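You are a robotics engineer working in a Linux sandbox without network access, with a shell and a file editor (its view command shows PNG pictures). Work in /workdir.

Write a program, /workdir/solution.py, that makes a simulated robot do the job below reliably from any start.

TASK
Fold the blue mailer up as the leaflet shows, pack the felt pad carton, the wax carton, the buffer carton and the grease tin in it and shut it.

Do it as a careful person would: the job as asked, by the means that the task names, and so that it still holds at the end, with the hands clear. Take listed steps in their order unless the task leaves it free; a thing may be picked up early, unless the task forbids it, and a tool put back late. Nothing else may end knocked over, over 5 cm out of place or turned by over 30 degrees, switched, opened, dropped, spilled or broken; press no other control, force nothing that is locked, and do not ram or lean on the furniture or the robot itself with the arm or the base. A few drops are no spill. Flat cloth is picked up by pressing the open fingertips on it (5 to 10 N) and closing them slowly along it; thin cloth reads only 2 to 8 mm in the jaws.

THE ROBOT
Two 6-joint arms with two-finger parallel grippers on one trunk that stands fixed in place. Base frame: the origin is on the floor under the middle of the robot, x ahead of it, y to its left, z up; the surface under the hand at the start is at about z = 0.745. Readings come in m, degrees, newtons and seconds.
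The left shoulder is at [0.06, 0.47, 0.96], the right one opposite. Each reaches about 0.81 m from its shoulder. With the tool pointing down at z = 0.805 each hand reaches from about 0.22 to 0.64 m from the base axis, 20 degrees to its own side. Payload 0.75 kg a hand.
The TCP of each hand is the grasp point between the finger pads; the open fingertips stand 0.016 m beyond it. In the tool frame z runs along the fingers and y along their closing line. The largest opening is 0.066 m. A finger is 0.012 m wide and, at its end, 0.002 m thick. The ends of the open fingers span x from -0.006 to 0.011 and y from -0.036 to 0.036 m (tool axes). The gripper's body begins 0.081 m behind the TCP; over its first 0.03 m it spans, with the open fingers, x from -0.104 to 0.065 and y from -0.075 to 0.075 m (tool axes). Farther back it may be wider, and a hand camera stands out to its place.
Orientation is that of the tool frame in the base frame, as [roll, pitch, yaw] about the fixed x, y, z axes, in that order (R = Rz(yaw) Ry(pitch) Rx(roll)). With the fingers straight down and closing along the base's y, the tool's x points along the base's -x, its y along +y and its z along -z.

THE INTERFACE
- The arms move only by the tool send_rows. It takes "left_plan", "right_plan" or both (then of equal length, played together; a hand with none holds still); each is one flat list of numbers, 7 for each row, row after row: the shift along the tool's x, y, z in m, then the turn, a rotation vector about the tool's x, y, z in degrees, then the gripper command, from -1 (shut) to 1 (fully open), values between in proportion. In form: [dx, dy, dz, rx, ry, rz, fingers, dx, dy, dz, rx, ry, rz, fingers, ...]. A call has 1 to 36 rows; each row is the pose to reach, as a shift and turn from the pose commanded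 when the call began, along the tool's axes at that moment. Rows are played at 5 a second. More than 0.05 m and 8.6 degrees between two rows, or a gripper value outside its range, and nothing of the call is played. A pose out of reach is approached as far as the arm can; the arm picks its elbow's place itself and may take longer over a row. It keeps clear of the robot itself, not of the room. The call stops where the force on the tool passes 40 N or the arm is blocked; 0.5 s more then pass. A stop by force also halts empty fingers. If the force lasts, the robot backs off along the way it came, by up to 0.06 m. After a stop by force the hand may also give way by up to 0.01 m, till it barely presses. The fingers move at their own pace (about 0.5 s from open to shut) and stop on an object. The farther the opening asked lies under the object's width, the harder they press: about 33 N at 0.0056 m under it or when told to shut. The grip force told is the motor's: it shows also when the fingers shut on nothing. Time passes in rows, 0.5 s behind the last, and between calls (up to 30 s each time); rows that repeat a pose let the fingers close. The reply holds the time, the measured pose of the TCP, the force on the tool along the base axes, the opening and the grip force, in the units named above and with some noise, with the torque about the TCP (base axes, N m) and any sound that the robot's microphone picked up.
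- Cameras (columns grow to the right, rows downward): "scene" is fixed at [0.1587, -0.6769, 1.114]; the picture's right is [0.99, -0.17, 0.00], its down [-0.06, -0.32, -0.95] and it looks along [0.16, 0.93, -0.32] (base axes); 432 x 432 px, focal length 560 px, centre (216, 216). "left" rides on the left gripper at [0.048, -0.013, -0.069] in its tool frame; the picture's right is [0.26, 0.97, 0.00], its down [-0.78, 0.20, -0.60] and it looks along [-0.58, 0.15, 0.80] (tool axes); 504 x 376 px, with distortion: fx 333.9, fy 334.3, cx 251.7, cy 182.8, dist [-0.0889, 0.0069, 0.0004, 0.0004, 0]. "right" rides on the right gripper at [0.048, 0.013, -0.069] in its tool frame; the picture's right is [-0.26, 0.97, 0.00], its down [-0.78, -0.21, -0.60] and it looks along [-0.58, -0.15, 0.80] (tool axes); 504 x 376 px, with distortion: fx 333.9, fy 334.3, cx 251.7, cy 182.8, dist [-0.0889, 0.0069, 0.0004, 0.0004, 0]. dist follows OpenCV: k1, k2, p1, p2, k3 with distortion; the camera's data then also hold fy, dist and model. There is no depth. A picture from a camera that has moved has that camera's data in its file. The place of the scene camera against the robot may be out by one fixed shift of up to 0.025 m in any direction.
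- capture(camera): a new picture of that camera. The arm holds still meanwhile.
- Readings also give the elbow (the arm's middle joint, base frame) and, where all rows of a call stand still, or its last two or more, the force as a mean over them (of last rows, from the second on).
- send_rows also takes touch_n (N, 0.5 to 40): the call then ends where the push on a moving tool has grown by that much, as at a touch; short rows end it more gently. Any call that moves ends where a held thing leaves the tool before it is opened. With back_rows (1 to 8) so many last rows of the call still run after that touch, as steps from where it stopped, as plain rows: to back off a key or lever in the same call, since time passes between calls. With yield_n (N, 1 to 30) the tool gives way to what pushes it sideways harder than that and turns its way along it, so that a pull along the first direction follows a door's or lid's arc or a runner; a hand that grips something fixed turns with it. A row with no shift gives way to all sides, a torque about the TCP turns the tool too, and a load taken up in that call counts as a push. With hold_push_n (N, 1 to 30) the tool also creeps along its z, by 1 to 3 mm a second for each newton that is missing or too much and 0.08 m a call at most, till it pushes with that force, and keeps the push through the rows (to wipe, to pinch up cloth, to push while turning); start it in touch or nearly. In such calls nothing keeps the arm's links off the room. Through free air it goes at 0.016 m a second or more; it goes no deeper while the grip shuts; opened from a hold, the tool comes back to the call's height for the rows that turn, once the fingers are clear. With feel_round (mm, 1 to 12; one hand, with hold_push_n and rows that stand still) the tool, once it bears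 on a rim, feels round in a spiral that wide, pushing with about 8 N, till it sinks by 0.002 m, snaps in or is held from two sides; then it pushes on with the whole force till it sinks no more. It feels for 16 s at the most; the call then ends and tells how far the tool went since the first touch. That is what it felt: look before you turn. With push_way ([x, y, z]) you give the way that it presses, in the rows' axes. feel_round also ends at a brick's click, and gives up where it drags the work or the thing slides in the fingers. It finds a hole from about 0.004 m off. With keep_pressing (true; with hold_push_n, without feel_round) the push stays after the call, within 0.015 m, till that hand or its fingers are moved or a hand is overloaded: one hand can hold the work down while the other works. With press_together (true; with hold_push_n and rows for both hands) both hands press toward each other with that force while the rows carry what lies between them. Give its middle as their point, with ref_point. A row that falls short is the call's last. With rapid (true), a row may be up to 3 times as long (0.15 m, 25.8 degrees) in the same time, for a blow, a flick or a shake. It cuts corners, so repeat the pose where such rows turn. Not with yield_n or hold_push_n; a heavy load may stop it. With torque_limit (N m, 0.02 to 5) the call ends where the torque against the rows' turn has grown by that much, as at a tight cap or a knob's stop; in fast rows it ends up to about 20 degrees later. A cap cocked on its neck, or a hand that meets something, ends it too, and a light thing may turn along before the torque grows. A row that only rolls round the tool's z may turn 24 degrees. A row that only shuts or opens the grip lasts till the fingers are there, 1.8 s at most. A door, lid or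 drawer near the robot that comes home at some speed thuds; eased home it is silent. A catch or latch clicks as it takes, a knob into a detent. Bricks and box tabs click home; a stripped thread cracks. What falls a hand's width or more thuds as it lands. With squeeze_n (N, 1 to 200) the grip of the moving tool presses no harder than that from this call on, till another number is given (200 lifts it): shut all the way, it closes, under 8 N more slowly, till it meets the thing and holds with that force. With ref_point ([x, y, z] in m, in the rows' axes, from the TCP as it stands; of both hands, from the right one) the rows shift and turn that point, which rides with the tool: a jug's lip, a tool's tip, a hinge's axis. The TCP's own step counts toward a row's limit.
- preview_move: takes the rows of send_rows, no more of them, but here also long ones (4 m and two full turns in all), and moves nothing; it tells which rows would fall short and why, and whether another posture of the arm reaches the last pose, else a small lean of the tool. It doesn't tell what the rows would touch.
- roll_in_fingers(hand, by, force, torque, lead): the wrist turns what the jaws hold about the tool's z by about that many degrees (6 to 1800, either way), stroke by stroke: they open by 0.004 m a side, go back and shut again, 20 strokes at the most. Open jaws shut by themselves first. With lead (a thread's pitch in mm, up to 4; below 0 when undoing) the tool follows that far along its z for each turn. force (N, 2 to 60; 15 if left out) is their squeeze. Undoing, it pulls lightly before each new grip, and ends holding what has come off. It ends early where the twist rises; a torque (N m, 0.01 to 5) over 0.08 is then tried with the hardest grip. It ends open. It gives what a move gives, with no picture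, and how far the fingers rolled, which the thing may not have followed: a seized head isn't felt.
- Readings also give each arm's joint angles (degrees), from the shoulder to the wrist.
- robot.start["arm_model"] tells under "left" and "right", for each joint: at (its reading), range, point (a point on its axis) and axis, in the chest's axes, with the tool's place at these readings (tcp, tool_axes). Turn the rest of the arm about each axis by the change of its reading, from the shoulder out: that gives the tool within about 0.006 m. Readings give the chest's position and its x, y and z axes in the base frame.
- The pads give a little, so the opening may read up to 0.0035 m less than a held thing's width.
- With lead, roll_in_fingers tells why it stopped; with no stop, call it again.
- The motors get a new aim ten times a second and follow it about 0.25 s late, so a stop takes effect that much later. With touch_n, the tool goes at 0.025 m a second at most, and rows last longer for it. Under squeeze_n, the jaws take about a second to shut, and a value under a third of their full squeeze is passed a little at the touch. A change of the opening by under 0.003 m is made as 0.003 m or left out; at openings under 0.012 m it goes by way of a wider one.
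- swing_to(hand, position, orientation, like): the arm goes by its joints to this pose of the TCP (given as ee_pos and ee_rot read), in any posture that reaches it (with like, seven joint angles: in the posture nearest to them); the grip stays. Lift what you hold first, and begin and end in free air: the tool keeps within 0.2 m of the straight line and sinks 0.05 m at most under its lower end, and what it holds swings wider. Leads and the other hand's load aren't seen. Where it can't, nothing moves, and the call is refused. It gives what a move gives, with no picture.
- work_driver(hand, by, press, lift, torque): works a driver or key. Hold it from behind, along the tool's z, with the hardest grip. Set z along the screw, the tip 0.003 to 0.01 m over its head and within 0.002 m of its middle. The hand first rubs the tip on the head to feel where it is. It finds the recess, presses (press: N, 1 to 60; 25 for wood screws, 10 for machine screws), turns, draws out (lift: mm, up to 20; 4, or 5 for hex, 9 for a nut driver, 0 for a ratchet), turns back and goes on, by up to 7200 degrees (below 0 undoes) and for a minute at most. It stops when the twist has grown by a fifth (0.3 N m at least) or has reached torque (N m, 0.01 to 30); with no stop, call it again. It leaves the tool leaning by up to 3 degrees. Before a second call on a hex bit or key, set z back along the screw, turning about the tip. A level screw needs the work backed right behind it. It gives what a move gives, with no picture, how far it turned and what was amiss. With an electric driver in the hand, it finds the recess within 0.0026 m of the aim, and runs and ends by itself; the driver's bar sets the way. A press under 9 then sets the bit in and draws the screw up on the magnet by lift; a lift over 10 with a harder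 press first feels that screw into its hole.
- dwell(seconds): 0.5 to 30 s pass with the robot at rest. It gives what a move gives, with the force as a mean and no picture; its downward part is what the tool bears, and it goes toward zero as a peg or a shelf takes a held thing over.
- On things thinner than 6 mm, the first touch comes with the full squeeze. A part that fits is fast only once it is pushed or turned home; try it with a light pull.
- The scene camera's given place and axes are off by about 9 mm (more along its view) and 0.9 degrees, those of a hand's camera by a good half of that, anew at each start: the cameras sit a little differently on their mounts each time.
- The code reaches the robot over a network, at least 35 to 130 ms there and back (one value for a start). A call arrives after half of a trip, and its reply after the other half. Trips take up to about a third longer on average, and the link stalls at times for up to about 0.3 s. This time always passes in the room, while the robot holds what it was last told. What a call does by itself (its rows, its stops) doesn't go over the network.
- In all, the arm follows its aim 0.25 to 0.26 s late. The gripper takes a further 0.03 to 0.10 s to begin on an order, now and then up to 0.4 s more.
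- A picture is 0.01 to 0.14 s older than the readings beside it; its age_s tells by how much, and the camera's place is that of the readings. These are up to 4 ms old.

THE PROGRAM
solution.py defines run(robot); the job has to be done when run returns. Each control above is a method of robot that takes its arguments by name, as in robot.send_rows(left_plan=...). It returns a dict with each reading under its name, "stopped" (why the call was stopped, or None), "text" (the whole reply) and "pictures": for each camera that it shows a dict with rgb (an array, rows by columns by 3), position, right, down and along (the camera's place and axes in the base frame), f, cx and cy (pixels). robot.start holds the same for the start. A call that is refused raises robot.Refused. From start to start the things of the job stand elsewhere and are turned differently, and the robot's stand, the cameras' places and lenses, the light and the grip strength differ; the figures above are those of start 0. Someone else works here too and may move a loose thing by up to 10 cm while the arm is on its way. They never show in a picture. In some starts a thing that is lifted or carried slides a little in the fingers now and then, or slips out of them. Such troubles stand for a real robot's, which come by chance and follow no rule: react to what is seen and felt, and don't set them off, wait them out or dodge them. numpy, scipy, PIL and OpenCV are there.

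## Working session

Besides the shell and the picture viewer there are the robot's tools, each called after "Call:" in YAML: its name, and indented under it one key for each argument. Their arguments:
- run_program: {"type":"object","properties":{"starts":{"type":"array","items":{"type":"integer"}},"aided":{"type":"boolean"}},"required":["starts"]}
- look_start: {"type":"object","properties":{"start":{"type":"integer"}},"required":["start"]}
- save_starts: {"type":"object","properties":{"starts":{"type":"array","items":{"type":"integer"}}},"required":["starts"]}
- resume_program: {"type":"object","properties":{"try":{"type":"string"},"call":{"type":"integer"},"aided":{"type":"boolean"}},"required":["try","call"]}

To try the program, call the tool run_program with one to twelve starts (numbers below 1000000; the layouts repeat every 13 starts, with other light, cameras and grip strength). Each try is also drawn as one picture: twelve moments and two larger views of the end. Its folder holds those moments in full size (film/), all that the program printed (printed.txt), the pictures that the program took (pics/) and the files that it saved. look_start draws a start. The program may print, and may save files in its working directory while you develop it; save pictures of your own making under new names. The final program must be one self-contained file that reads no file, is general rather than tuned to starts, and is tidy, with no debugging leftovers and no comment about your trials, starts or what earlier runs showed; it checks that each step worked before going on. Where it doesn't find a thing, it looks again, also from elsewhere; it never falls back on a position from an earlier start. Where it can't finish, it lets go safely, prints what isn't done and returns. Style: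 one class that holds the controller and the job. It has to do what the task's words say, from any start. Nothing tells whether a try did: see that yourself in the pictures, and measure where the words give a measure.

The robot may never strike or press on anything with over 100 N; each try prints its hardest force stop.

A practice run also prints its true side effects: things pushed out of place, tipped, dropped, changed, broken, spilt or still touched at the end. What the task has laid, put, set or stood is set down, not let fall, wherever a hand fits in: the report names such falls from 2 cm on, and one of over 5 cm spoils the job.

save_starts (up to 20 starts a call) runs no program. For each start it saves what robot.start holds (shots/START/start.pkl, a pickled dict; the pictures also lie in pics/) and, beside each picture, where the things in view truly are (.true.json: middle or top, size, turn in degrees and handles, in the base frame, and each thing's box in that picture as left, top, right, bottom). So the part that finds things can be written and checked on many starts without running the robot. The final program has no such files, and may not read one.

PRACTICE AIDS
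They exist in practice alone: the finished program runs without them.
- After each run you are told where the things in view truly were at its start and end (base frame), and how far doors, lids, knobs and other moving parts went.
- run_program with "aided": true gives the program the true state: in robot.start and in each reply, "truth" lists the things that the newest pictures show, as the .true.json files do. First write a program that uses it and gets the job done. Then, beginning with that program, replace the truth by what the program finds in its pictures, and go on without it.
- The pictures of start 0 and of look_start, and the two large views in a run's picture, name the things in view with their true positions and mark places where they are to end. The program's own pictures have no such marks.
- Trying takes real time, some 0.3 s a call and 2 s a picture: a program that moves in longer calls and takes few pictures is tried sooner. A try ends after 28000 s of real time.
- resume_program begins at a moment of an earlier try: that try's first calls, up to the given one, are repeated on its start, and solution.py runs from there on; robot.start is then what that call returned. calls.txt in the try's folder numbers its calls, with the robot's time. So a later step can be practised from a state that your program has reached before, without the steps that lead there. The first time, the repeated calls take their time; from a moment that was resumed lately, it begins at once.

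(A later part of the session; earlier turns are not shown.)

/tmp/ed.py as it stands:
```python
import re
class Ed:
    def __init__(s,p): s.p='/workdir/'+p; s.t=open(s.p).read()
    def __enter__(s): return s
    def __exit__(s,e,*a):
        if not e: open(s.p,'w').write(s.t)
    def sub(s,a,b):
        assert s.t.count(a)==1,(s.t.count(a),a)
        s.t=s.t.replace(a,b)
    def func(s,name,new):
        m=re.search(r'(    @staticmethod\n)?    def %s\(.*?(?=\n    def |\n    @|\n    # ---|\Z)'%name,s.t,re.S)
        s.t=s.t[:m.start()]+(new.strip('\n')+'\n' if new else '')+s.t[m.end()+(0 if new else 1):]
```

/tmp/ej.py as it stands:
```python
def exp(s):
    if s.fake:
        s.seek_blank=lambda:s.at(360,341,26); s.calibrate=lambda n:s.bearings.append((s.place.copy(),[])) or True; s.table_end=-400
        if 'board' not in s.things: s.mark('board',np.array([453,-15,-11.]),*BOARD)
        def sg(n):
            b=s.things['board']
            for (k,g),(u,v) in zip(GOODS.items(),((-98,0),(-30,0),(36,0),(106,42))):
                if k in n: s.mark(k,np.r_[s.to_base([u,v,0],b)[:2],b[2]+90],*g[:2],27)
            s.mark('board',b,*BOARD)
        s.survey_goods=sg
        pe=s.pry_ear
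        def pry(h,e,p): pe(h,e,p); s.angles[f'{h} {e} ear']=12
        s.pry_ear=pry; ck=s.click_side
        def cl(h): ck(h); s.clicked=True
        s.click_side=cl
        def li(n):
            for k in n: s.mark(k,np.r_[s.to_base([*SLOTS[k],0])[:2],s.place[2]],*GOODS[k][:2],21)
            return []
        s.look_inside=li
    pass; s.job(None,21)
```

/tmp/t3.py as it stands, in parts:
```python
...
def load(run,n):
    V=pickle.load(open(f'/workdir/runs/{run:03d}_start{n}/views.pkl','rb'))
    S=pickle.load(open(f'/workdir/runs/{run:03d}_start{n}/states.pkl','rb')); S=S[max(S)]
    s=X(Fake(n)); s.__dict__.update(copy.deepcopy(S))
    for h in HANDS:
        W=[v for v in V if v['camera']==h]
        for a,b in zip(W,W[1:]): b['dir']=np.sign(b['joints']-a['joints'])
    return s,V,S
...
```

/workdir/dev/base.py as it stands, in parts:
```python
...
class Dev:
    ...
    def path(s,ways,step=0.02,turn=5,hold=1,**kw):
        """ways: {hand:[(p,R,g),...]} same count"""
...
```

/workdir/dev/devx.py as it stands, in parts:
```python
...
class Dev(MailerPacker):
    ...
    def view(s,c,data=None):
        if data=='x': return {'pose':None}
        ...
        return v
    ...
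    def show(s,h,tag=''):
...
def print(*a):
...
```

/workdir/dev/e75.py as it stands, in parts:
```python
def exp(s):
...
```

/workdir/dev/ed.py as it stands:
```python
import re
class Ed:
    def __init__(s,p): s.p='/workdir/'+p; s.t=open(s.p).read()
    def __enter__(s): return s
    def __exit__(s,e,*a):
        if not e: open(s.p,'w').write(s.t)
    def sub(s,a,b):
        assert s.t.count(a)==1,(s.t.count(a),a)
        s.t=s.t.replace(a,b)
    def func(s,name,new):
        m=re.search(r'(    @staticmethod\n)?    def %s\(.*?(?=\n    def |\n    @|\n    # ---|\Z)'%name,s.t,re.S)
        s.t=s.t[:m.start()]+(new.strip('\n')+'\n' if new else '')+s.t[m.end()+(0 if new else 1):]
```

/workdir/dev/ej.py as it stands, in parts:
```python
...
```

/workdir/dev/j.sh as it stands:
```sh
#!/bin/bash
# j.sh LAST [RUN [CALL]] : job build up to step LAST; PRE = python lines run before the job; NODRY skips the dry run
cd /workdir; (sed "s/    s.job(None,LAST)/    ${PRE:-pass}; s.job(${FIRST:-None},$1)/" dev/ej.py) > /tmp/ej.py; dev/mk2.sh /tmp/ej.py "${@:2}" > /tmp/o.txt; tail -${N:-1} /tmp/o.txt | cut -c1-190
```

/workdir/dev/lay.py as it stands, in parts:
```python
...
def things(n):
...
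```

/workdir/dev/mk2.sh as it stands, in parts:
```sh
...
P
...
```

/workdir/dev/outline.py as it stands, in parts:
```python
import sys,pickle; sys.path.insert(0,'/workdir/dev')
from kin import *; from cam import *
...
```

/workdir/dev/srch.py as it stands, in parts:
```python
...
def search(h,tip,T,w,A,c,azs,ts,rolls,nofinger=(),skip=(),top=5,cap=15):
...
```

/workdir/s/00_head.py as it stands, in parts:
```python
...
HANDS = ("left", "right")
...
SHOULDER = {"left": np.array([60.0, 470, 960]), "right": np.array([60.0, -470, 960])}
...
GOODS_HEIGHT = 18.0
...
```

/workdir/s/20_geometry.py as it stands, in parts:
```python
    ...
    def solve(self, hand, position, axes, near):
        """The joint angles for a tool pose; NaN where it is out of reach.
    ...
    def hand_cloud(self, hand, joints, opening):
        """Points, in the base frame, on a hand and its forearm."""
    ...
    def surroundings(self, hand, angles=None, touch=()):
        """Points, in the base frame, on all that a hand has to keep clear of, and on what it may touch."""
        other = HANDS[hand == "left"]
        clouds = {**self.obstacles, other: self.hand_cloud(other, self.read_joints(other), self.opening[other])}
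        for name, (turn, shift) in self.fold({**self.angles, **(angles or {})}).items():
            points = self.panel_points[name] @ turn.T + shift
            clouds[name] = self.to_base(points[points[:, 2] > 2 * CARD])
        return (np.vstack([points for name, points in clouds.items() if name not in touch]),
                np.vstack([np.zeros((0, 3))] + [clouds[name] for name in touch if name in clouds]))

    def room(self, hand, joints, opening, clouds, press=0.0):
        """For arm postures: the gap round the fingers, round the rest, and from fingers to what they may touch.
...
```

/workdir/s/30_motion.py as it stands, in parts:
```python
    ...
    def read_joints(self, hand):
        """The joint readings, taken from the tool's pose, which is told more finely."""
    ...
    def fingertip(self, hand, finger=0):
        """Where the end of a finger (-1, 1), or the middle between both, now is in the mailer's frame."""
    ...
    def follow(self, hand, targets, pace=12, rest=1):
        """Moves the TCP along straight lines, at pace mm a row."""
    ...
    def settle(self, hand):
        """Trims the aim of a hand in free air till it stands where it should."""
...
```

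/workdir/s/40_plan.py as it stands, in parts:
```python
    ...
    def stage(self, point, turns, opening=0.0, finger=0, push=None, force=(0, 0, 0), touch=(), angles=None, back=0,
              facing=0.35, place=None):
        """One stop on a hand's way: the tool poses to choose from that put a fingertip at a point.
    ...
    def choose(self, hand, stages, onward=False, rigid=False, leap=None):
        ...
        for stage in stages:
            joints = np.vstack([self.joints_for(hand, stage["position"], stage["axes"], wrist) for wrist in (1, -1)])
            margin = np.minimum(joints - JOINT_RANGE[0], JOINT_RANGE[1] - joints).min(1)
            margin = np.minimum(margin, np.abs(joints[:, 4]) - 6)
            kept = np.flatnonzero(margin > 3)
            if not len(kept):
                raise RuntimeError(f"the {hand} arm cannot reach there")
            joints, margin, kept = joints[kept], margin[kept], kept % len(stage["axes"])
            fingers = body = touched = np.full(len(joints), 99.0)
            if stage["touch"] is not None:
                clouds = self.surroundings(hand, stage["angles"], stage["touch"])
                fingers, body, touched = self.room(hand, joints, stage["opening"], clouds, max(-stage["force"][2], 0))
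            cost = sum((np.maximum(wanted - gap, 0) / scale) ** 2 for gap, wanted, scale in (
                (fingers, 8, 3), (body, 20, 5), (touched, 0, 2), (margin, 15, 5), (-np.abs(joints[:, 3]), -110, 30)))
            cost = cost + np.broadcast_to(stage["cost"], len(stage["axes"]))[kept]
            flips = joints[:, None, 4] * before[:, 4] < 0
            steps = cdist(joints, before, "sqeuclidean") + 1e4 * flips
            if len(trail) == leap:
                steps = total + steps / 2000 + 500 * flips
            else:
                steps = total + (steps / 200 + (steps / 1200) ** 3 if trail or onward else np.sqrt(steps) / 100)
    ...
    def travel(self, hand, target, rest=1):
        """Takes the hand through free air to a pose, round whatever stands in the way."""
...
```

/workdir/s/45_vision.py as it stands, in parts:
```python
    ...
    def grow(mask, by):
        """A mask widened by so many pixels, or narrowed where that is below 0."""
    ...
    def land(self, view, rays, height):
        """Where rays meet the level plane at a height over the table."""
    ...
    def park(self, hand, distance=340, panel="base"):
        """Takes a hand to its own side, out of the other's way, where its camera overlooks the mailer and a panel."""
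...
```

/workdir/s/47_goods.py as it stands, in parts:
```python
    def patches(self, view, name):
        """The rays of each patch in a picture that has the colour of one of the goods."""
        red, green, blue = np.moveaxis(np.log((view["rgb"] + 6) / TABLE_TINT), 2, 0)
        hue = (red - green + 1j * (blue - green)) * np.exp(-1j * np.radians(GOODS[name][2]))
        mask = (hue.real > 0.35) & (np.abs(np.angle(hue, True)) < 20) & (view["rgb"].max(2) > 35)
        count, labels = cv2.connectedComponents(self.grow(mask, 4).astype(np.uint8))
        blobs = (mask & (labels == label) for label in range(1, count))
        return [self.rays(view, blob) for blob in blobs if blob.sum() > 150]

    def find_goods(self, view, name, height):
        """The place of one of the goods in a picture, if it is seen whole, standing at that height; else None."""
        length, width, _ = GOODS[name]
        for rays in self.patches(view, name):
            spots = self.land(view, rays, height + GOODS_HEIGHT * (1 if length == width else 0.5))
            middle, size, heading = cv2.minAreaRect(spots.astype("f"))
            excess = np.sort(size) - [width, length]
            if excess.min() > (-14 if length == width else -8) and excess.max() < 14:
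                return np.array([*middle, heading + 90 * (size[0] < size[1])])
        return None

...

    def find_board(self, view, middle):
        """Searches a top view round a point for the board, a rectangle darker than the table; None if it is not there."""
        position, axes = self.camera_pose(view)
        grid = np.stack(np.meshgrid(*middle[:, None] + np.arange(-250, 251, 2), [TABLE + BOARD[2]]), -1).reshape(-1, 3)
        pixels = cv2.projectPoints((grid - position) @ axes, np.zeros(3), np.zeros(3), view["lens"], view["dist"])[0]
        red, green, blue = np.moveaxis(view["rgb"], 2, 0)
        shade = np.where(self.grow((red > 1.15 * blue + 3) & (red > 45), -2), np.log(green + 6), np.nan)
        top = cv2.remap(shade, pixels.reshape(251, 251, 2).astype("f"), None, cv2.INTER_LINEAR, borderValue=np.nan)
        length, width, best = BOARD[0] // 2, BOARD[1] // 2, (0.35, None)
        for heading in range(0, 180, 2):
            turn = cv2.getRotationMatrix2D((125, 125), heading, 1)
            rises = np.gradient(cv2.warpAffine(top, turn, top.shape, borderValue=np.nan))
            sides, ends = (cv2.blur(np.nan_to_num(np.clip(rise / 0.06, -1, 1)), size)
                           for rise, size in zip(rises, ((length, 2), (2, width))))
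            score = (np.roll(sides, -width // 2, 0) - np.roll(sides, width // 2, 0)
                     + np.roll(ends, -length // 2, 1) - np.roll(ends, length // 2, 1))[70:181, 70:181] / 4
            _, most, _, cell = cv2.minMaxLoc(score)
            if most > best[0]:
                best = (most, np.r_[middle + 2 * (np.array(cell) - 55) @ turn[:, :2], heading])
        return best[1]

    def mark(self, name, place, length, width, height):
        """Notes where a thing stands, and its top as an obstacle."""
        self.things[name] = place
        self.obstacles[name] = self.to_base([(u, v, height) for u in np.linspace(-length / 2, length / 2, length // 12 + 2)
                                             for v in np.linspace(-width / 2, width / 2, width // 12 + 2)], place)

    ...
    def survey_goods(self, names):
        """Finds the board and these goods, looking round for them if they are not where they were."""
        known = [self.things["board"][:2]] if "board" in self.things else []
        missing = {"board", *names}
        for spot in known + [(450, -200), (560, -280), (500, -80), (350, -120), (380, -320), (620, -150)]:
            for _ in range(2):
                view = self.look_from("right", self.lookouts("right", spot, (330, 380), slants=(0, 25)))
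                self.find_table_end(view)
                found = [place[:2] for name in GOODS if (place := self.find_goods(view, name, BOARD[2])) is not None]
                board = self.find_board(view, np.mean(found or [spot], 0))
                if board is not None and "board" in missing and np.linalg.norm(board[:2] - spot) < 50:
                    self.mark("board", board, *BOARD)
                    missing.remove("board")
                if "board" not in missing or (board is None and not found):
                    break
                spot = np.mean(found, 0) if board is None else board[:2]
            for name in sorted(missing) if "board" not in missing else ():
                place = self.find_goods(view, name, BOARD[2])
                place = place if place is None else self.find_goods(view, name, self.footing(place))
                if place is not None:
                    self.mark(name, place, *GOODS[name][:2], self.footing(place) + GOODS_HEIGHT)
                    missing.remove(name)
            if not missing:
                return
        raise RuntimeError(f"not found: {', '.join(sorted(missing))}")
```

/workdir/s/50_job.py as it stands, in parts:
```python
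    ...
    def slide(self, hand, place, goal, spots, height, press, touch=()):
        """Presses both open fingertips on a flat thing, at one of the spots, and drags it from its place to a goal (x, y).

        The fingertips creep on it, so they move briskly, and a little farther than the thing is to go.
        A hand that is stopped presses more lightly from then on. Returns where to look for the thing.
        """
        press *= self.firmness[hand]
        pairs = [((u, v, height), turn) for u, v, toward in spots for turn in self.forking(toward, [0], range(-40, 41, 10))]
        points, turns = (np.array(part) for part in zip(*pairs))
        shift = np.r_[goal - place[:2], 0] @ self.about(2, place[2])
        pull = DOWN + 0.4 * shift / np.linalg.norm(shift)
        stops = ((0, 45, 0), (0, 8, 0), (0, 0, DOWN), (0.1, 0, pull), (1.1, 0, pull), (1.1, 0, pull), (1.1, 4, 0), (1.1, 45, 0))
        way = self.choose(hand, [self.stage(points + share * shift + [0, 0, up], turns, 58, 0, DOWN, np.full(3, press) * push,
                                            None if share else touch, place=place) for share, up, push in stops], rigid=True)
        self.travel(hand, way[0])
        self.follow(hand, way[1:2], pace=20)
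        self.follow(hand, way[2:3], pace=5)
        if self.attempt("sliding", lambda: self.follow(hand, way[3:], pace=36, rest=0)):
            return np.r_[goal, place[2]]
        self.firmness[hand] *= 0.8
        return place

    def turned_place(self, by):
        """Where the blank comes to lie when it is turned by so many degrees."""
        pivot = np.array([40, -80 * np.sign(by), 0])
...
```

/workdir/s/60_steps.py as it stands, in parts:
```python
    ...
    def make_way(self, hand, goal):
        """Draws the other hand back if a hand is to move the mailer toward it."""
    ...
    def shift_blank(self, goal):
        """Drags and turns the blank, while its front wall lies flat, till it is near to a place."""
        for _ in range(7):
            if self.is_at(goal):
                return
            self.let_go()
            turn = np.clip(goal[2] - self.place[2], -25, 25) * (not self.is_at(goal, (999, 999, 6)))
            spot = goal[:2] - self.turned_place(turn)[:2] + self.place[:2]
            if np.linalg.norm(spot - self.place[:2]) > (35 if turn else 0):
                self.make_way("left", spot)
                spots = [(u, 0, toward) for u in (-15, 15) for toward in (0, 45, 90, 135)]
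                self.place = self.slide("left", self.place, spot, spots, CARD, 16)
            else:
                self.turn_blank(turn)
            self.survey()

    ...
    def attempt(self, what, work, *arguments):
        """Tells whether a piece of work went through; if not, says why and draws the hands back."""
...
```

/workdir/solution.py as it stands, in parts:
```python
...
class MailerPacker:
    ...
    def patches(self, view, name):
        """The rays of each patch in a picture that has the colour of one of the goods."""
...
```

```bash
cd /workdir; cat > dev/gv.py <<'P'
"""gv.py: rebuilds the views of a dev run's right-hand pictures offline."""
import sys,glob,os,json,pickle,numpy as np,cv2
sys.path.insert(0,'/workdir/dev'); import ld
def views(run,t0,t1,cam='right'):
    d=f'/workdir/runs/{run}'; T=[float(l.split()[1]) for l in open(d+'/calls.txt') if l.split()[-1]=='capture']
    P=[p for p in sorted(glob.glob(d+'/pics/*.png'),key=lambda p:int(os.path.basename(p).split('_')[0])) if not os.path.basename(p).startswith('000')]
    s,G=ld.load(); S=pickle.load(open(d+'/states.pkl','rb')); obs=pickle.load(open(d+'/obs.pkl','rb'))
    pose=[v['pose'] for o in obs for v in o['views'] if v['camera']==cam][0]
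    for p,t in zip(P,T):
        if t0<=t<=t1 and cam in p:
            s.__dict__.update(S[max(k for k in S if k<=t+.06)]); J=json.load(open(p[:-3]+'json'))
            pos,ax=np.array(J['position'])*1000,np.c_[J['right'],J['down'],J['along']]
            frame=ax@pose[1].T; origin=pos-frame@pose[0]; q=s.solve(cam,origin,frame,s.joints[cam])
            rgb=cv2.GaussianBlur(cv2.imread(p)[...,::-1].astype('f'),(0,0),1.0)*s.balance[cam]
            yield s,G,t,dict(camera=cam,pose=pose,joints=q,rgb=rgb,dist=np.array(J['dist']),lens=np.array([[J['f'],0,J['cx']],[0,J['fy'],J['cy']],[0,0,1]]))
P
cat > /tmp/t.py <<'P'
import sys; sys.path.insert(0,'/workdir/dev'); import gv,numpy as np,inspect,cv2
for run,a,b in (('131_start77',1210,1300),('131_start77',75,140),('131_start64',77,115)):
  for s,G,t,v in gv.views(run,a,b):
    src=open('/workdir/s/47_goods.py').read(); i=src.index('    def find_board'); j=src.index('    def mark'); code='class X:\n'+src[i:j].replace('(0.35, None)','(0.0, None)').replace('return best[1]','return best'); exec(code,G); fb=G['X'].find_board
    found={n:p for n in G['GOODS'] if (p:=s.find_goods(v,n,9.0)) is not None}
    k=s.things['board'][:2] if 'board' in s.things else np.array([500.,-150])
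    o=[fb(s,v,m) for m in (np.mean([p[:2] for p in found.values()] or [k],0),np.array([494.,-250]) if t>105 and '77' in run else np.array([534.,-120]))]
    print(t,[n[:4] for n in found],*['%.2f %s'%(x,p if p is None else p.round()) for x,p in o])
P
python3 /tmp/t.py; python3 dev/tp.py 131_start64 77 115 r 5 0.75
```

```text
1212.3 ['felt'] 0.26 [340.  64. 104.] 0.05 [ 357. -261.  140.]
1215.8 ['felt', 'wax ', 'buff'] 0.39 [ 413. -223.   26.] 0.53 [ 498. -253.  116.]
1218.5 ['felt', 'wax ', 'buff'] 0.36 [ 528. -169.   24.] 0.41 [ 495. -252.  116.]
1221.1 ['wax ', 'buff'] 0.49 [ 496. -251.  116.] 0.50 [ 497. -251.  116.]
1223.9 ['felt', 'wax ', 'buff'] 0.38 [ 528. -169.   24.] 0.56 [ 498. -253.  116.]
1226.6 ['wax ', 'grea'] 0.70 [ 496. -252.  116.] 0.75 [ 498. -253.  116.]
1229.2 ['felt', 'wax ', 'buff'] 0.38 [ 528. -169.   24.] 0.54 [ 498. -253.  116.]
1232.0 ['wax '] 0.35 [ 494. -251.  114.] 0.35 [ 495. -252.  114.]
1234.9 ['wax ', 'buff'] 0.48 [ 496. -253.  114.] 0.47 [ 496. -254.  114.]
1245.1 ['wax '] 0.20 [ 453. -305.   26.] 0.22 [ 537. -336.  114.]
1276.2 ['felt', 'wax '] 0.16 [338. -20. 116.] 0.17 [ 496. -240.  118.]
1280.2 ['buff'] 0.43 [ 494. -244.  116.] 0.42 [ 493. -244.  116.]
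1286.2 ['felt', 'wax '] 0.26 [340.  65. 104.] 0.05 [ 362. -258.  144.]
1289.8 ['felt', 'wax ', 'buff'] 0.27 [352.  53. 106.] 0.51 [ 498. -253.  116.]
1293.2 ['wax '] 0.23 [374.  70. 102.] 0.25 [ 497. -246.  118.]
1296.2 ['wax ', 'buff'] 0.38 [ 413. -222.   26.] 0.49 [ 495. -252.  114.]
79.0 ['felt', 'wax '] 0.44 [ 531. -121.  134.] 0.44 [ 533. -121.  134.]
81.6 ['felt', 'wax ', 'buff', 'grea'] 0.67 [ 536. -123.  134.] 0.69 [ 535. -121.  136.]
96.5 ['buff', 'grea'] 0.65 [ 533. -125.  136.] 0.64 [ 534. -126.  136.]
99.5 ['felt', 'wax ', 'buff', 'grea'] 0.62 [ 534. -124.  136.] 0.60 [ 534. -123.  136.]
110.3 ['felt', 'wax ', 'buff', 'grea'] 0.58 [ 515. -254.  120.] 0.57 [ 515. -254.  120.]
120.2 ['wax ', 'grea'] 0.61 [ 494. -253.  116.] 0.59 [ 495. -252.  116.]
123.1 ['felt', 'wax ', 'grea'] 0.63 [ 494. -251.  116.] 0.62 [ 495. -252.  116.]
126.3 ['wax ', 'grea'] 0.40 [ 497. -250.  118.] 0.40 [ 497. -251.  118.]
130.7 ['felt'] 0.32 [ 491. -246.  114.] 0.32 [ 492. -246.  114.]
133.9 ['felt'] 0.42 [ 494. -246.  118.] 0.42 [ 494. -246.  118.]
136.9 ['felt', 'buff', 'grea'] 0.56 [ 493. -251.  118.] 0.56 [ 493. -253.  118.]
84.4 ['felt', 'wax '] 0.33 [ 603. -102.   44.] 0.33 [ 531. -123.  134.]
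86.7 ['felt', 'wax '] 0.60 [ 529. -118.  134.] 0.58 [ 528. -117.  136.]
89.7 ['grea'] 0.60 [ 535. -124.  136.] 0.57 [ 535. -124.  136.]
92.4 ['felt', 'wax '] 0.55 [ 534. -123.  136.] 0.56 [ 534. -123.  136.]
94.8 ['felt', 'wax '] 0.54 [ 532. -120.  136.] 0.55 [ 531. -120.  136.]
97.4 [] 0.33 [ 531. -120.  136.] 0.33 [ 528. -123.  134.]
100.8 [] 0.26 [ 620. -120.   44.] 0.26 [ 620. -120.   44.]
104.2 ['felt', 'wax ', 'grea'] 0.88 [ 534. -124.  136.] 0.86 [ 534. -123.  136.]
114.0 ['felt', 'wax ', 'buff', 'grea'] 0.63 [ 533. -122.  136.] 0.63 [ 533. -121.  136.]
9
```

View /tmp/a.png

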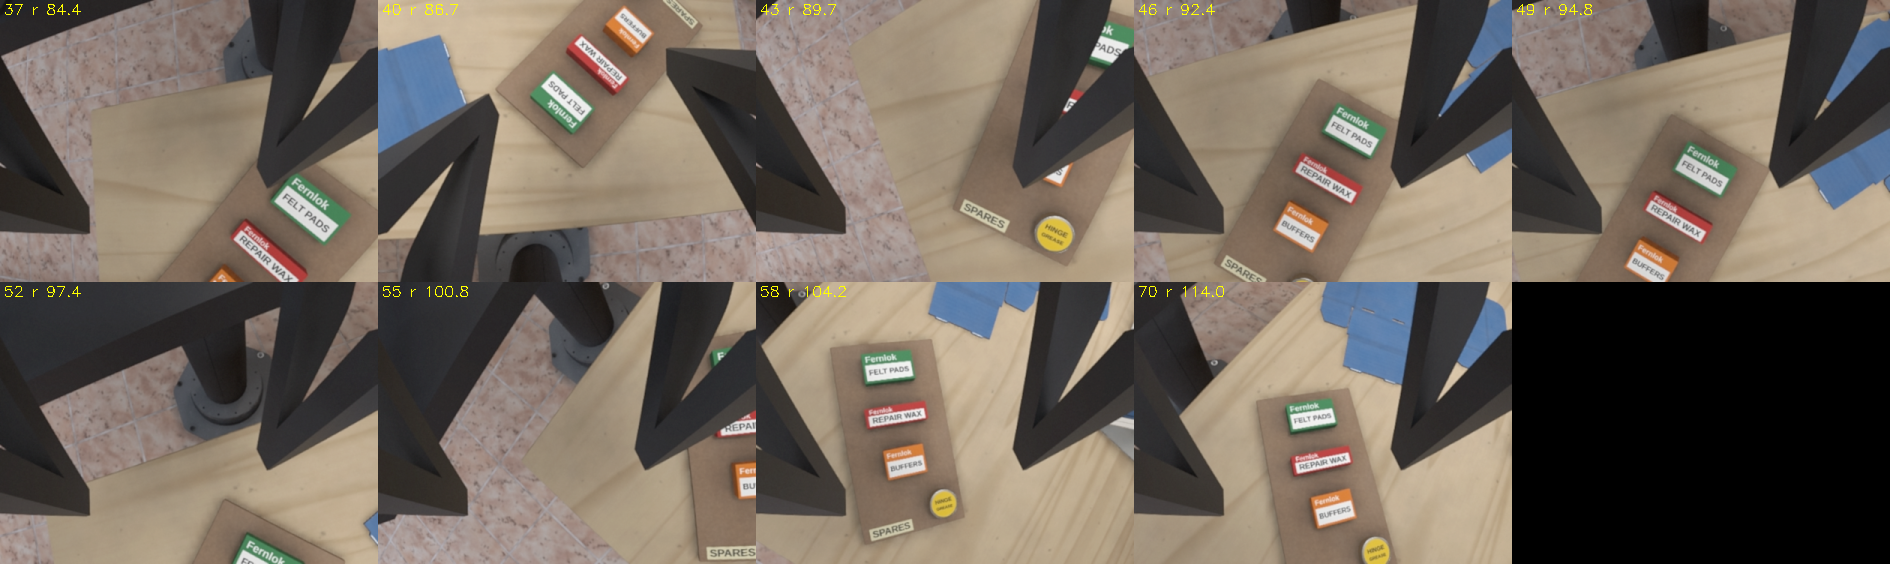

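```bash
cd /workdir; cat > /tmp/t.py <<'P'
import sys; sys.path.insert(0,'/workdir/dev'); import gv,numpy as np,cv2
ims=[]
for s,G,t,v in gv.views('131_start64',86,115):
    if t not in (86.7,92.4,104.2,114.0): continue
    o=[]
    for n in G['GOODS']:
        L,W,_=G['GOODS'][n]
        for rays in s.patches(v,n):
            sp=s.land(v,rays,9+18*(1 if L==W else .5)); m,size,h=cv2.minAreaRect(sp.astype('f')); o.append('%s %d %s'%(n[:4],len(rays),(np.sort(size)-[W,L]).round()))
    print(t,s.balance['right'],*o,sep=' | ')
    red,green,blue=np.moveaxis(np.log((v['rgb']+6)/G['TABLE_TINT']),2,0); hue=(red-green+1j*(blue-green))*np.exp(-1j*np.radians(-52))
    mask=(hue.real>.35)&(np.abs(np.angle(hue,True))<20)&(v['rgb'].max(2)>35)
    im=v['rgb'].clip(0,255).astype(np.uint8)[...,::-1].copy(); im[mask]=(255,0,255); ims.append(im)
    big=(hue.real>.6)&(np.abs(np.angle(hue,True))<25); print('  ',np.percentile(hue.real[big],[10,50,90]),np.percentile(np.angle(hue[big],True),[10,50,90]))
cv2.imwrite('/tmp/a.png',np.hstack(ims))
P
python3 /tmp/t.py
```

```text
86.7 | [1. 1. 1.] | felt 1516 [3. 2.] | wax  1434 [8. 4.] | buff 1025 [-9.  4.]
   [0.7 0.8 0.9] [-1.   3.7 12.6]
92.4 | [1. 1. 1.] | felt 1416 [3. 2.] | wax  1208 [3. 5.] | buff 907 [-20.   3.]
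   [0.6 0.8 0.9] [-2.1  2.6  8.3]
104.2 | [1. 1. 1.] | felt 1151 [4. 2.] | wax  968 [4. 4.] | buff 594 [-22.   3.] | grea 866 [-6. -6.]
   [0.6 0.7 0.9] [-0.   4.1  8.4]
114.0 | [1. 1. 1.] | felt 1013 [5. 3.] | wax  961 [4. 6.] | buff 776 [3. 4.] | grea 942 [-11.  -6.]
   [0.6 0.7 0.9] [-0.3  4.8  8.5]
```

View /tmp/a.png

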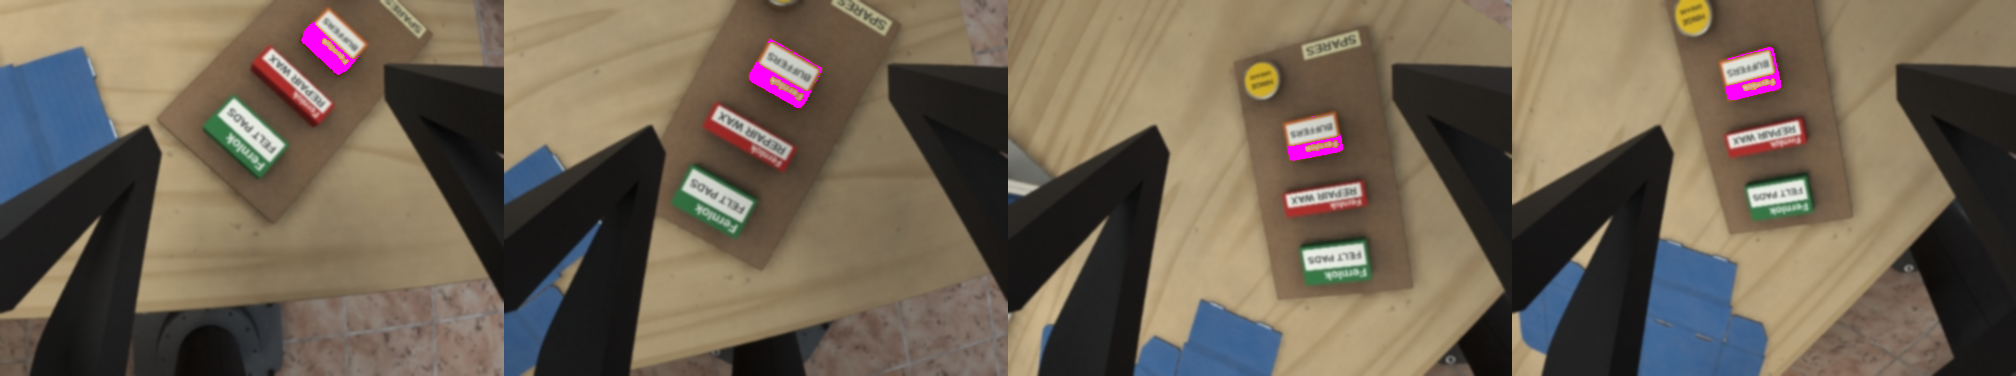

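```bash
cd /workdir; python3 - <<'P'
import sys; sys.path.insert(0,'dev')
from ed import Ed
with Ed('s/47_goods.py') as e:
    e.sub('"""The rays of each patch in a picture that has the colour of one of the goods."""','"""The patches of a picture that have the colour of one of the goods."""')
    e.sub('''        return [self.rays(view, blob) for blob in blobs if blob.sum() > 150]
''','''        return [blob for blob in blobs if blob.sum() > 150]

    def with_label(self, view, patch):
        """A patch together with the white that borders on it: the thin rim round a label is lost in a blurred picture."""
        lowest, highest = view["rgb"].min(2), view["rgb"].max(2)
        white = (lowest > 0.75 * highest) & (lowest > 0.6 * np.median(highest[patch]))
        labels = cv2.connectedComponents(white.astype(np.uint8))[1]
        return patch | (white & np.isin(labels, labels[self.grow(patch, 4)]))
''')
    e.sub('''        for rays in self.patches(view, name):
            spots = self.land(view, rays, height + GOODS_HEIGHT * (1 if length == width else 0.5))
''','''        patches = self.patches(view, name)
        for patch in [self.with_label(view, patch) for patch in patches] + patches:
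            spots = self.land(view, self.rays(view, patch), height + GOODS_HEIGHT * (1 if length == width else 0.5))
''')
    e.sub('''        for rays in self.patches(view, name):
            spots = np.array(''','''        for patch in self.patches(view, name):
            rays = self.rays(view, patch)
            spots = np.array(''')
    e.sub('''        """Searches a top view round a point for the board, a rectangle darker than the table; None if it is not there."""''',
          '''        """Searches a top view round a point for the board, a rectangle darker than the table: a score and its place, if any."""''')
    e.sub("        return best[1]\n","        return best\n")
    e.sub('''                board = self.find_board(view, np.mean(found or [spot], 0))
''','''                finds = [self.find_board(view, np.mean(spots, 0)) for spots in (found, [spot]) if spots]
                board = max(finds, key=lambda find: find[0])[1]
''')
with Ed('s/20_geometry.py') as e:
    e.sub('''        """Points, in the base frame, on all that a hand has to keep clear of, and on what it may touch."""
        other = HANDS[hand == "left"]
        clouds = {**self.obstacles, other: self.hand_cloud(other, self.read_joints(other), self.opening[other])}
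''','''        """Points, in the base frame, on all that a hand has to keep clear of, and on what it may touch.

        With touch None the hand drags things along, and only the other hand counts.
        """
        other = HANDS[hand == "left"]
        clouds = {**self.obstacles, other: self.hand_cloud(other, self.read_joints(other), self.opening[other])}
        if touch is None:
            return clouds[other], np.zeros((0, 3))
''')
with Ed('s/40_plan.py') as e:
    e.sub('''            fingers = body = touched = np.full(len(joints), 99.0)
            if stage["touch"] is not None:
                clouds = self.surroundings(hand, stage["angles"], stage["touch"])
                fingers, body, touched = self.room(hand, joints, stage["opening"], clouds, max(-stage["force"][2], 0))
''','''            clouds = self.surroundings(hand, stage["angles"], stage["touch"])
            fingers, body, touched = self.room(hand, joints, stage["opening"], clouds, max(-stage["force"][2], 0))
''')
with Ed('s/50_job.py') as e:
    e.sub('''        A hand that is stopped presses more lightly from then on. Returns where to look for the thing.
        """
        press *= self.firmness[hand]
''','''        Going away from the shoulder they dig in, so they press more lightly, as does a hand that was stopped before.
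        Returns where to look for the thing.
        """
        outward, heading = (step / np.linalg.norm(step) for step in (place[:2] - SHOULDER[hand][:2], goal - place[:2]))
        press *= self.firmness[hand] * (1 - 0.3 * max(outward @ heading, 0))
''')
    e.sub('''        self.travel(hand, way[0])
        self.follow(hand, way[1:2], pace=20)
        self.follow(hand, way[2:3], pace=5)
        if self.attempt(''','''        self.travel(hand, way[0])
        self.settle(hand)
        self.follow(hand, way[1:2], pace=20)
        self.follow(hand, way[2:3], pace=5)
        self.show(hand, 'landed %d' % height)
        if self.fingertip(hand)[2] > height + 10:
            print("sliding: something lies under the fingers")
            self.follow(hand, way[1::-1], pace=20, rest=0)
            return place
        if self.attempt(''')
with Ed('s/60_steps.py') as e:
    e.sub('''                self.make_way("left", spot)
                spots = [(u, 0, toward)''','''                self.park("right", 500)
                spots = [(u, 0, toward)''')
P
cat > /tmp/t.py <<'P'
import sys,glob,os; sys.path.insert(0,'/workdir/dev'); import gv,numpy as np,cv2,collections,re
C=collections.Counter(); D=collections.defaultdict(list)
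for run in sorted(os.path.basename(r) for r in glob.glob('/workdir/runs/131_*')):
    tr=open(f'/workdir/runs/{run}/trace.txt').read(); a,b=[float(re.search(r'== %d .*@(\d+)'%k,tr)[1]) for k in (12,16)]
    for rng in ((70,140),(a,b)):
      for s,G,t,v in gv.views(run,*rng):
        for n in G['GOODS']:
            p=s.find_goods(v,n,9.0); wl=s.with_label; s.with_label=lambda v,p:p; q=s.find_goods(v,n,9.0); s.with_label=wl
            C[n[:4],p is not None,q is not None]+=1
            if p is not None and q is not None: D[n[:4]].append(np.linalg.norm((p-q)[:2]))
            if p is not None and q is None and n in s.things: print(run,t,n[:4],(p-s.things[n]).round())
print(sorted(C.items())); print({k:np.percentile(d,[50,90,100]).round(1) for k,d in D.items()})
P
python3 /tmp/t.py
```

```text
131_start41 1186.6 felt [-1.  2. -0.]
131_start41 1226.3 felt [-0.  2. -0.]
131_start41 1226.3 buff [-1. -1.  0.]
131_start51 1143.5 felt [-1.  1. -1.]
131_start51 1189.3 buff [-2.  0.  0.]
131_start52 1224.3 buff [-2. -0.  1.]
131_start64 1199.3 felt [-2.  4. -0.]
131_start64 1199.3 buff [-2. -0.  0.]
131_start64 1205.9 buff [-2. -1.  0.]
131_start64 1211.4 felt [-25. -15. 104.]
131_start65 1162.3 grea [  4.   5. -59.]
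131_start65 1218.9 felt [-1.  1. -0.]
131_start65 1228.3 felt [  7. -11.  24.]
131_start65 1267.8 buff [-2. -0. -0.]
131_start65 1267.8 grea [-5.  4.  3.]
131_start65 1271.4 grea [-3. -7. 89.]
131_start65 1301.4 buff [ 1. -1. -1.]
131_start77 120.2 felt [-13.   8.  -4.]
131_start77 1221.1 felt [-1.  2. -1.]
131_start77 1223.9 grea [  2.   3. -80.]
131_start77 1293.2 felt [-1.  2. -0.]
131_start77 1296.2 felt [-1.  3.  1.]
131_start77 1359.5 felt [-1.  5. -1.]
[(('buff', False, False), 109), (('buff', True, False), 11), (('buff', True, True), 85), (('felt', False, False), 104), (('felt', True, False), 12), (('felt', True, True), 89), (('grea', False, False), 125), (('grea', True, False), 4), (('grea', True, True), 76), (('wax ', False, False), 107), (('wax ', True, True), 98)]
{'grea': array([2. , 3. , 4.4]), 'felt': array([0. , 0.7, 5. ]), 'wax ': array([0. , 0. , 7.7]), 'buff': array([0. , 0. , 0.1])}
```

```bash
cd /workdir; python3 - <<'P'
import sys; sys.path.insert(0,'dev')
from ed import Ed
with Ed('s/47_goods.py') as e:
    e.sub("for patch in [self.with_label(view, patch) for patch in patches] + patches:","for patch in patches + [self.with_label(view, patch) for patch in patches]:")
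P
python3 dev/tp.py 131_start64 1211.3 1211.5 r 1 1; cp /tmp/a.png /tmp/b.png; python3 dev/tp.py 131_start65 1228.2 1228.4 r 1 1; python3 -c "
import cv2,numpy as np; cv2.imwrite('/tmp/a.png',np.hstack([cv2.imread('/tmp/b.png'),cv2.imread('/tmp/a.png')]))"; for k in 0 2 12 6; do START=$k N=1 dev/j.sh 21; grep "^slide" /tmp/o.txt | cut -c1-150; done
```

```text
1
1
dry ok: robot 1146 s, cpu 30.5 s, max rotvec step 8.0
slide r q5 34 cost 24 gap 22 12 13 22 22 22 26 40 | 53/40/0 53/40/0 53/40/0 53/40/0
slide l q5 61 cost 12 gap 40 33 25 25 25 25 29 40 | -135/40/180 -135/40/180 -135/40/180 -135/40/180
slide l q5 59 cost 9 gap 32 27 27 38 40 40 40 40 | 45/20/0 45/20/0 45/20/0 45/20/0
slide l q5 59 cost 9 gap 34 22 18 40 40 40 40 40 | -90/40/180 -90/40/180 -90/40/180 -90/40/180
slide r q5 42 cost 36 gap 40 30 22 22 22 22 26 40 | 99/40/-0 99/40/-0 99/40/-0 99/40/-0
dry ok: robot 1148 s, cpu 31.0 s, max rotvec step 7.9
slide r q5 34 cost 24 gap 22 12 13 22 22 22 26 40 | 53/40/0 53/40/0 53/40/0 53/40/0
slide l q5 61 cost 12 gap 40 33 25 25 25 25 29 40 | -135/40/180 -135/40/180 -135/40/180 -135/40/180
slide l q5 59 cost 9 gap 32 27 27 38 40 40 40 40 | 45/20/0 45/20/0 45/20/0 45/20/0
slide l q5 59 cost 9 gap 34 22 18 40 40 40 40 40 | -90/40/180 -90/40/180 -90/40/180 -90/40/180
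slide r q5 42 cost 36 gap 40 30 22 22 22 22 26 40 | 99/40/-0 99/40/-0 99/40/-0 99/40/-0
dry ok: robot 1144 s, cpu 30.5 s, max rotvec step 7.9
slide r q5 34 cost 25 gap 22 12 13 22 22 22 26 40 | 53/40/0 53/40/0 53/40/0 53/40/0
slide l q5 61 cost 12 gap 40 33 25 25 25 25 29 40 | -135/40/180 -135/40/180 -135/40/180 -135/40/180
slide l q5 59 cost 9 gap 32 27 27 38 40 40 40 40 | 45/20/0 45/20/0 45/20/0 45/20/0
slide l q5 59 cost 9 gap 34 22 18 40 40 40 40 40 | -90/40/180 -90/40/180 -90/40/180 -90/40/180
slide r q5 42 cost 36 gap 40 30 22 22 22 22 26 40 | 99/40/-0 99/40/-0 99/40/-0 99/40/-0
dry ok: robot 1143 s, cpu 32.2 s, max rotvec step 7.9
slide r q5 34 cost 24 gap 22 12 13 22 22 22 26 40 | 53/40/0 53/40/0 53/40/0 53/40/0
slide l q5 61 cost 12 gap 40 33 25 25 25 25 29 40 | -135/40/180 -135/40/180 -135/40/180 -135/40/180
slide l q5 59 cost 9 gap 32 27 27 38 40 40 40 40 | 45/20/0 45/20/0 45/20/0 45/20/0
slide l q5 59 cost 9 gap 34 22 18 40 40 40 40 40 | -90/40/180 -90/40/180 -90/40/180 -90/40/180
slide r q5 42 cost 36 gap 40 30 22 22 22 22 26 40 | 99/40/-0 99/40/-0 99/40/-0 99/40/-0
```

View /tmp/a.png

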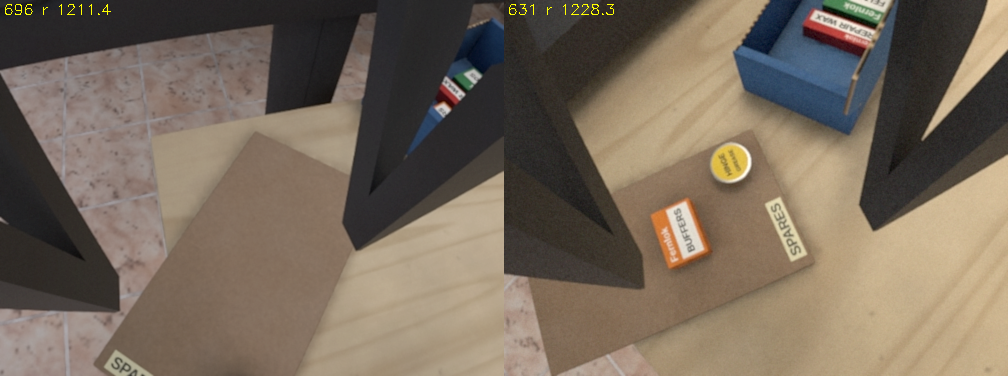

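```bash
cd /workdir; cat > /tmp/t.py <<'P'
import sys; sys.path.insert(0,'/workdir/dev'); import ld,numpy as np
for k,t in ((52,388),(65,377),(77,422),(41,372),(64,400),(51,380)):
  run=f'131_start{k}'; import re; tr=open(f'/workdir/runs/{run}/trace.txt').read(); t=float(re.search(r'== 1 .*@(\d+)',tr)[1])+.6
  print('==',k,[l for l in tr[tr.index('== 1 '):].split('\n') if l.startswith('slide')][:1])
  for far in (False,True):
    s,G=ld.load(run,t); G['LOUD']=True; s.settle=lambda h:None; s.fingertip=lambda *a:np.zeros(3)
    if far: s.park('right',500)
    s.slide('left',s.place,s.spots['front'][:2]+[0,-10],[(u,0,tw) for u in (-15,15) for tw in (0,45,90,135)],3.0,16)
P
python3 /tmp/t.py 2>&1 | cut -c1-170
```

```text
== 52 ['slide l q5 34 cost 11 gap 26 19 19 40 40 40 40 40 | -45/10/180 -45/10/180 -45/10/180 -45/10/180']
choose l q5 38 cost 8 gap 29 22 21 40 40 40 40 40 | -90/10/0 -90/10/0 -90/10/0 -90/10/0
choose r q5 69 cost 0 gap 40 | 99/61/-24
choose l q5 38 cost 7 gap 29 22 21 40 40 40 40 40 | -90/10/180 -90/10/180 -90/10/180 -90/10/180
== 65 ['slide l q5 58 cost 11 gap 30 21 20 40 40 40 40 40 | 45/20/-180 45/20/-180 45/20/-180 45/20/-180']
choose l q5 49 cost 7 gap 27 21 19 40 28 28 28 20 | 0/0/45 0/0/45 0/0/45 0/0/45
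choose r q5 60 cost 0 gap 40 | 89/60/-45
choose l q5 39 cost 7 gap 29 22 21 40 40 40 40 40 | -90/10/180 -90/10/180 -90/10/180 -90/10/180
== 77 ['slide l q5 35 cost 10 gap 27 20 20 40 40 40 40 40 | -45/10/-180 -45/10/-180 -45/10/-180 -45/10/-180']
choose l q5 48 cost 7 gap 37 27 27 35 21 21 20 17 | 0/0/-0 0/0/-0 0/0/-0 0/0/-0
choose r q5 58 cost 0 gap 40 | 86/60/-45
choose l q5 57 cost 6 gap 29 21 21 29 40 40 40 40 | 45/20/0 45/20/0 45/20/0 45/20/0
== 41 ['slide l q5 35 cost 13 gap 17 21 21 40 40 40 40 40 | -90/10/180 -90/10/180 -90/10/180 -90/10/180']
choose l q5 35 cost 8 gap 16 20 21 22 40 40 40 40 | -90/10/180 -90/10/180 -90/10/180 -90/10/180
choose r q5 51 cost 0 gap 40 | 86/40/75
choose l q5 63 cost 7 gap 27 20 20 34 40 40 40 40 | 45/30/0 45/30/0 45/30/0 45/30/0
== 64 ['slide l q5 36 cost 10 gap 28 21 20 40 40 40 40 40 | -45/10/-180 -45/10/-180 -45/10/-180 -45/10/-180']
choose l q5 36 cost 6 gap 28 21 20 40 40 40 40 40 | -45/10/-180 -45/10/-180 -45/10/-180 -45/10/-180
choose r q5 81 cost 0 gap 40 | 37/14/-150
choose l q5 68 cost 5 gap 28 24 24 32 40 40 40 40 | 45/30/0 45/30/0 45/30/0 45/30/0
== 51 ['slide l q5 39 cost 10 gap 19 23 21 40 40 40 40 40 | -90/10/180 -90/10/180 -90/10/180 -90/10/180']
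choose l q5 36 cost 6 gap 23 20 20 37 36 36 36 35 | -45/10/180 -45/10/180 -45/10/180 -45/10/180
choose r q5 43 cost 0 gap 40 | 43/42/-45
choose l q5 65 cost 6 gap 27 20 20 39 40 40 40 40 | 45/30/0 45/30/0 45/30/0 45/30/0
```

```bash
cd /workdir; START=6 N=1 dev/j.sh 21; cp -r s dev/s_133
```

```text
dry ok: robot 1143 s, cpu 32.9 s, max rotvec step 7.9
```

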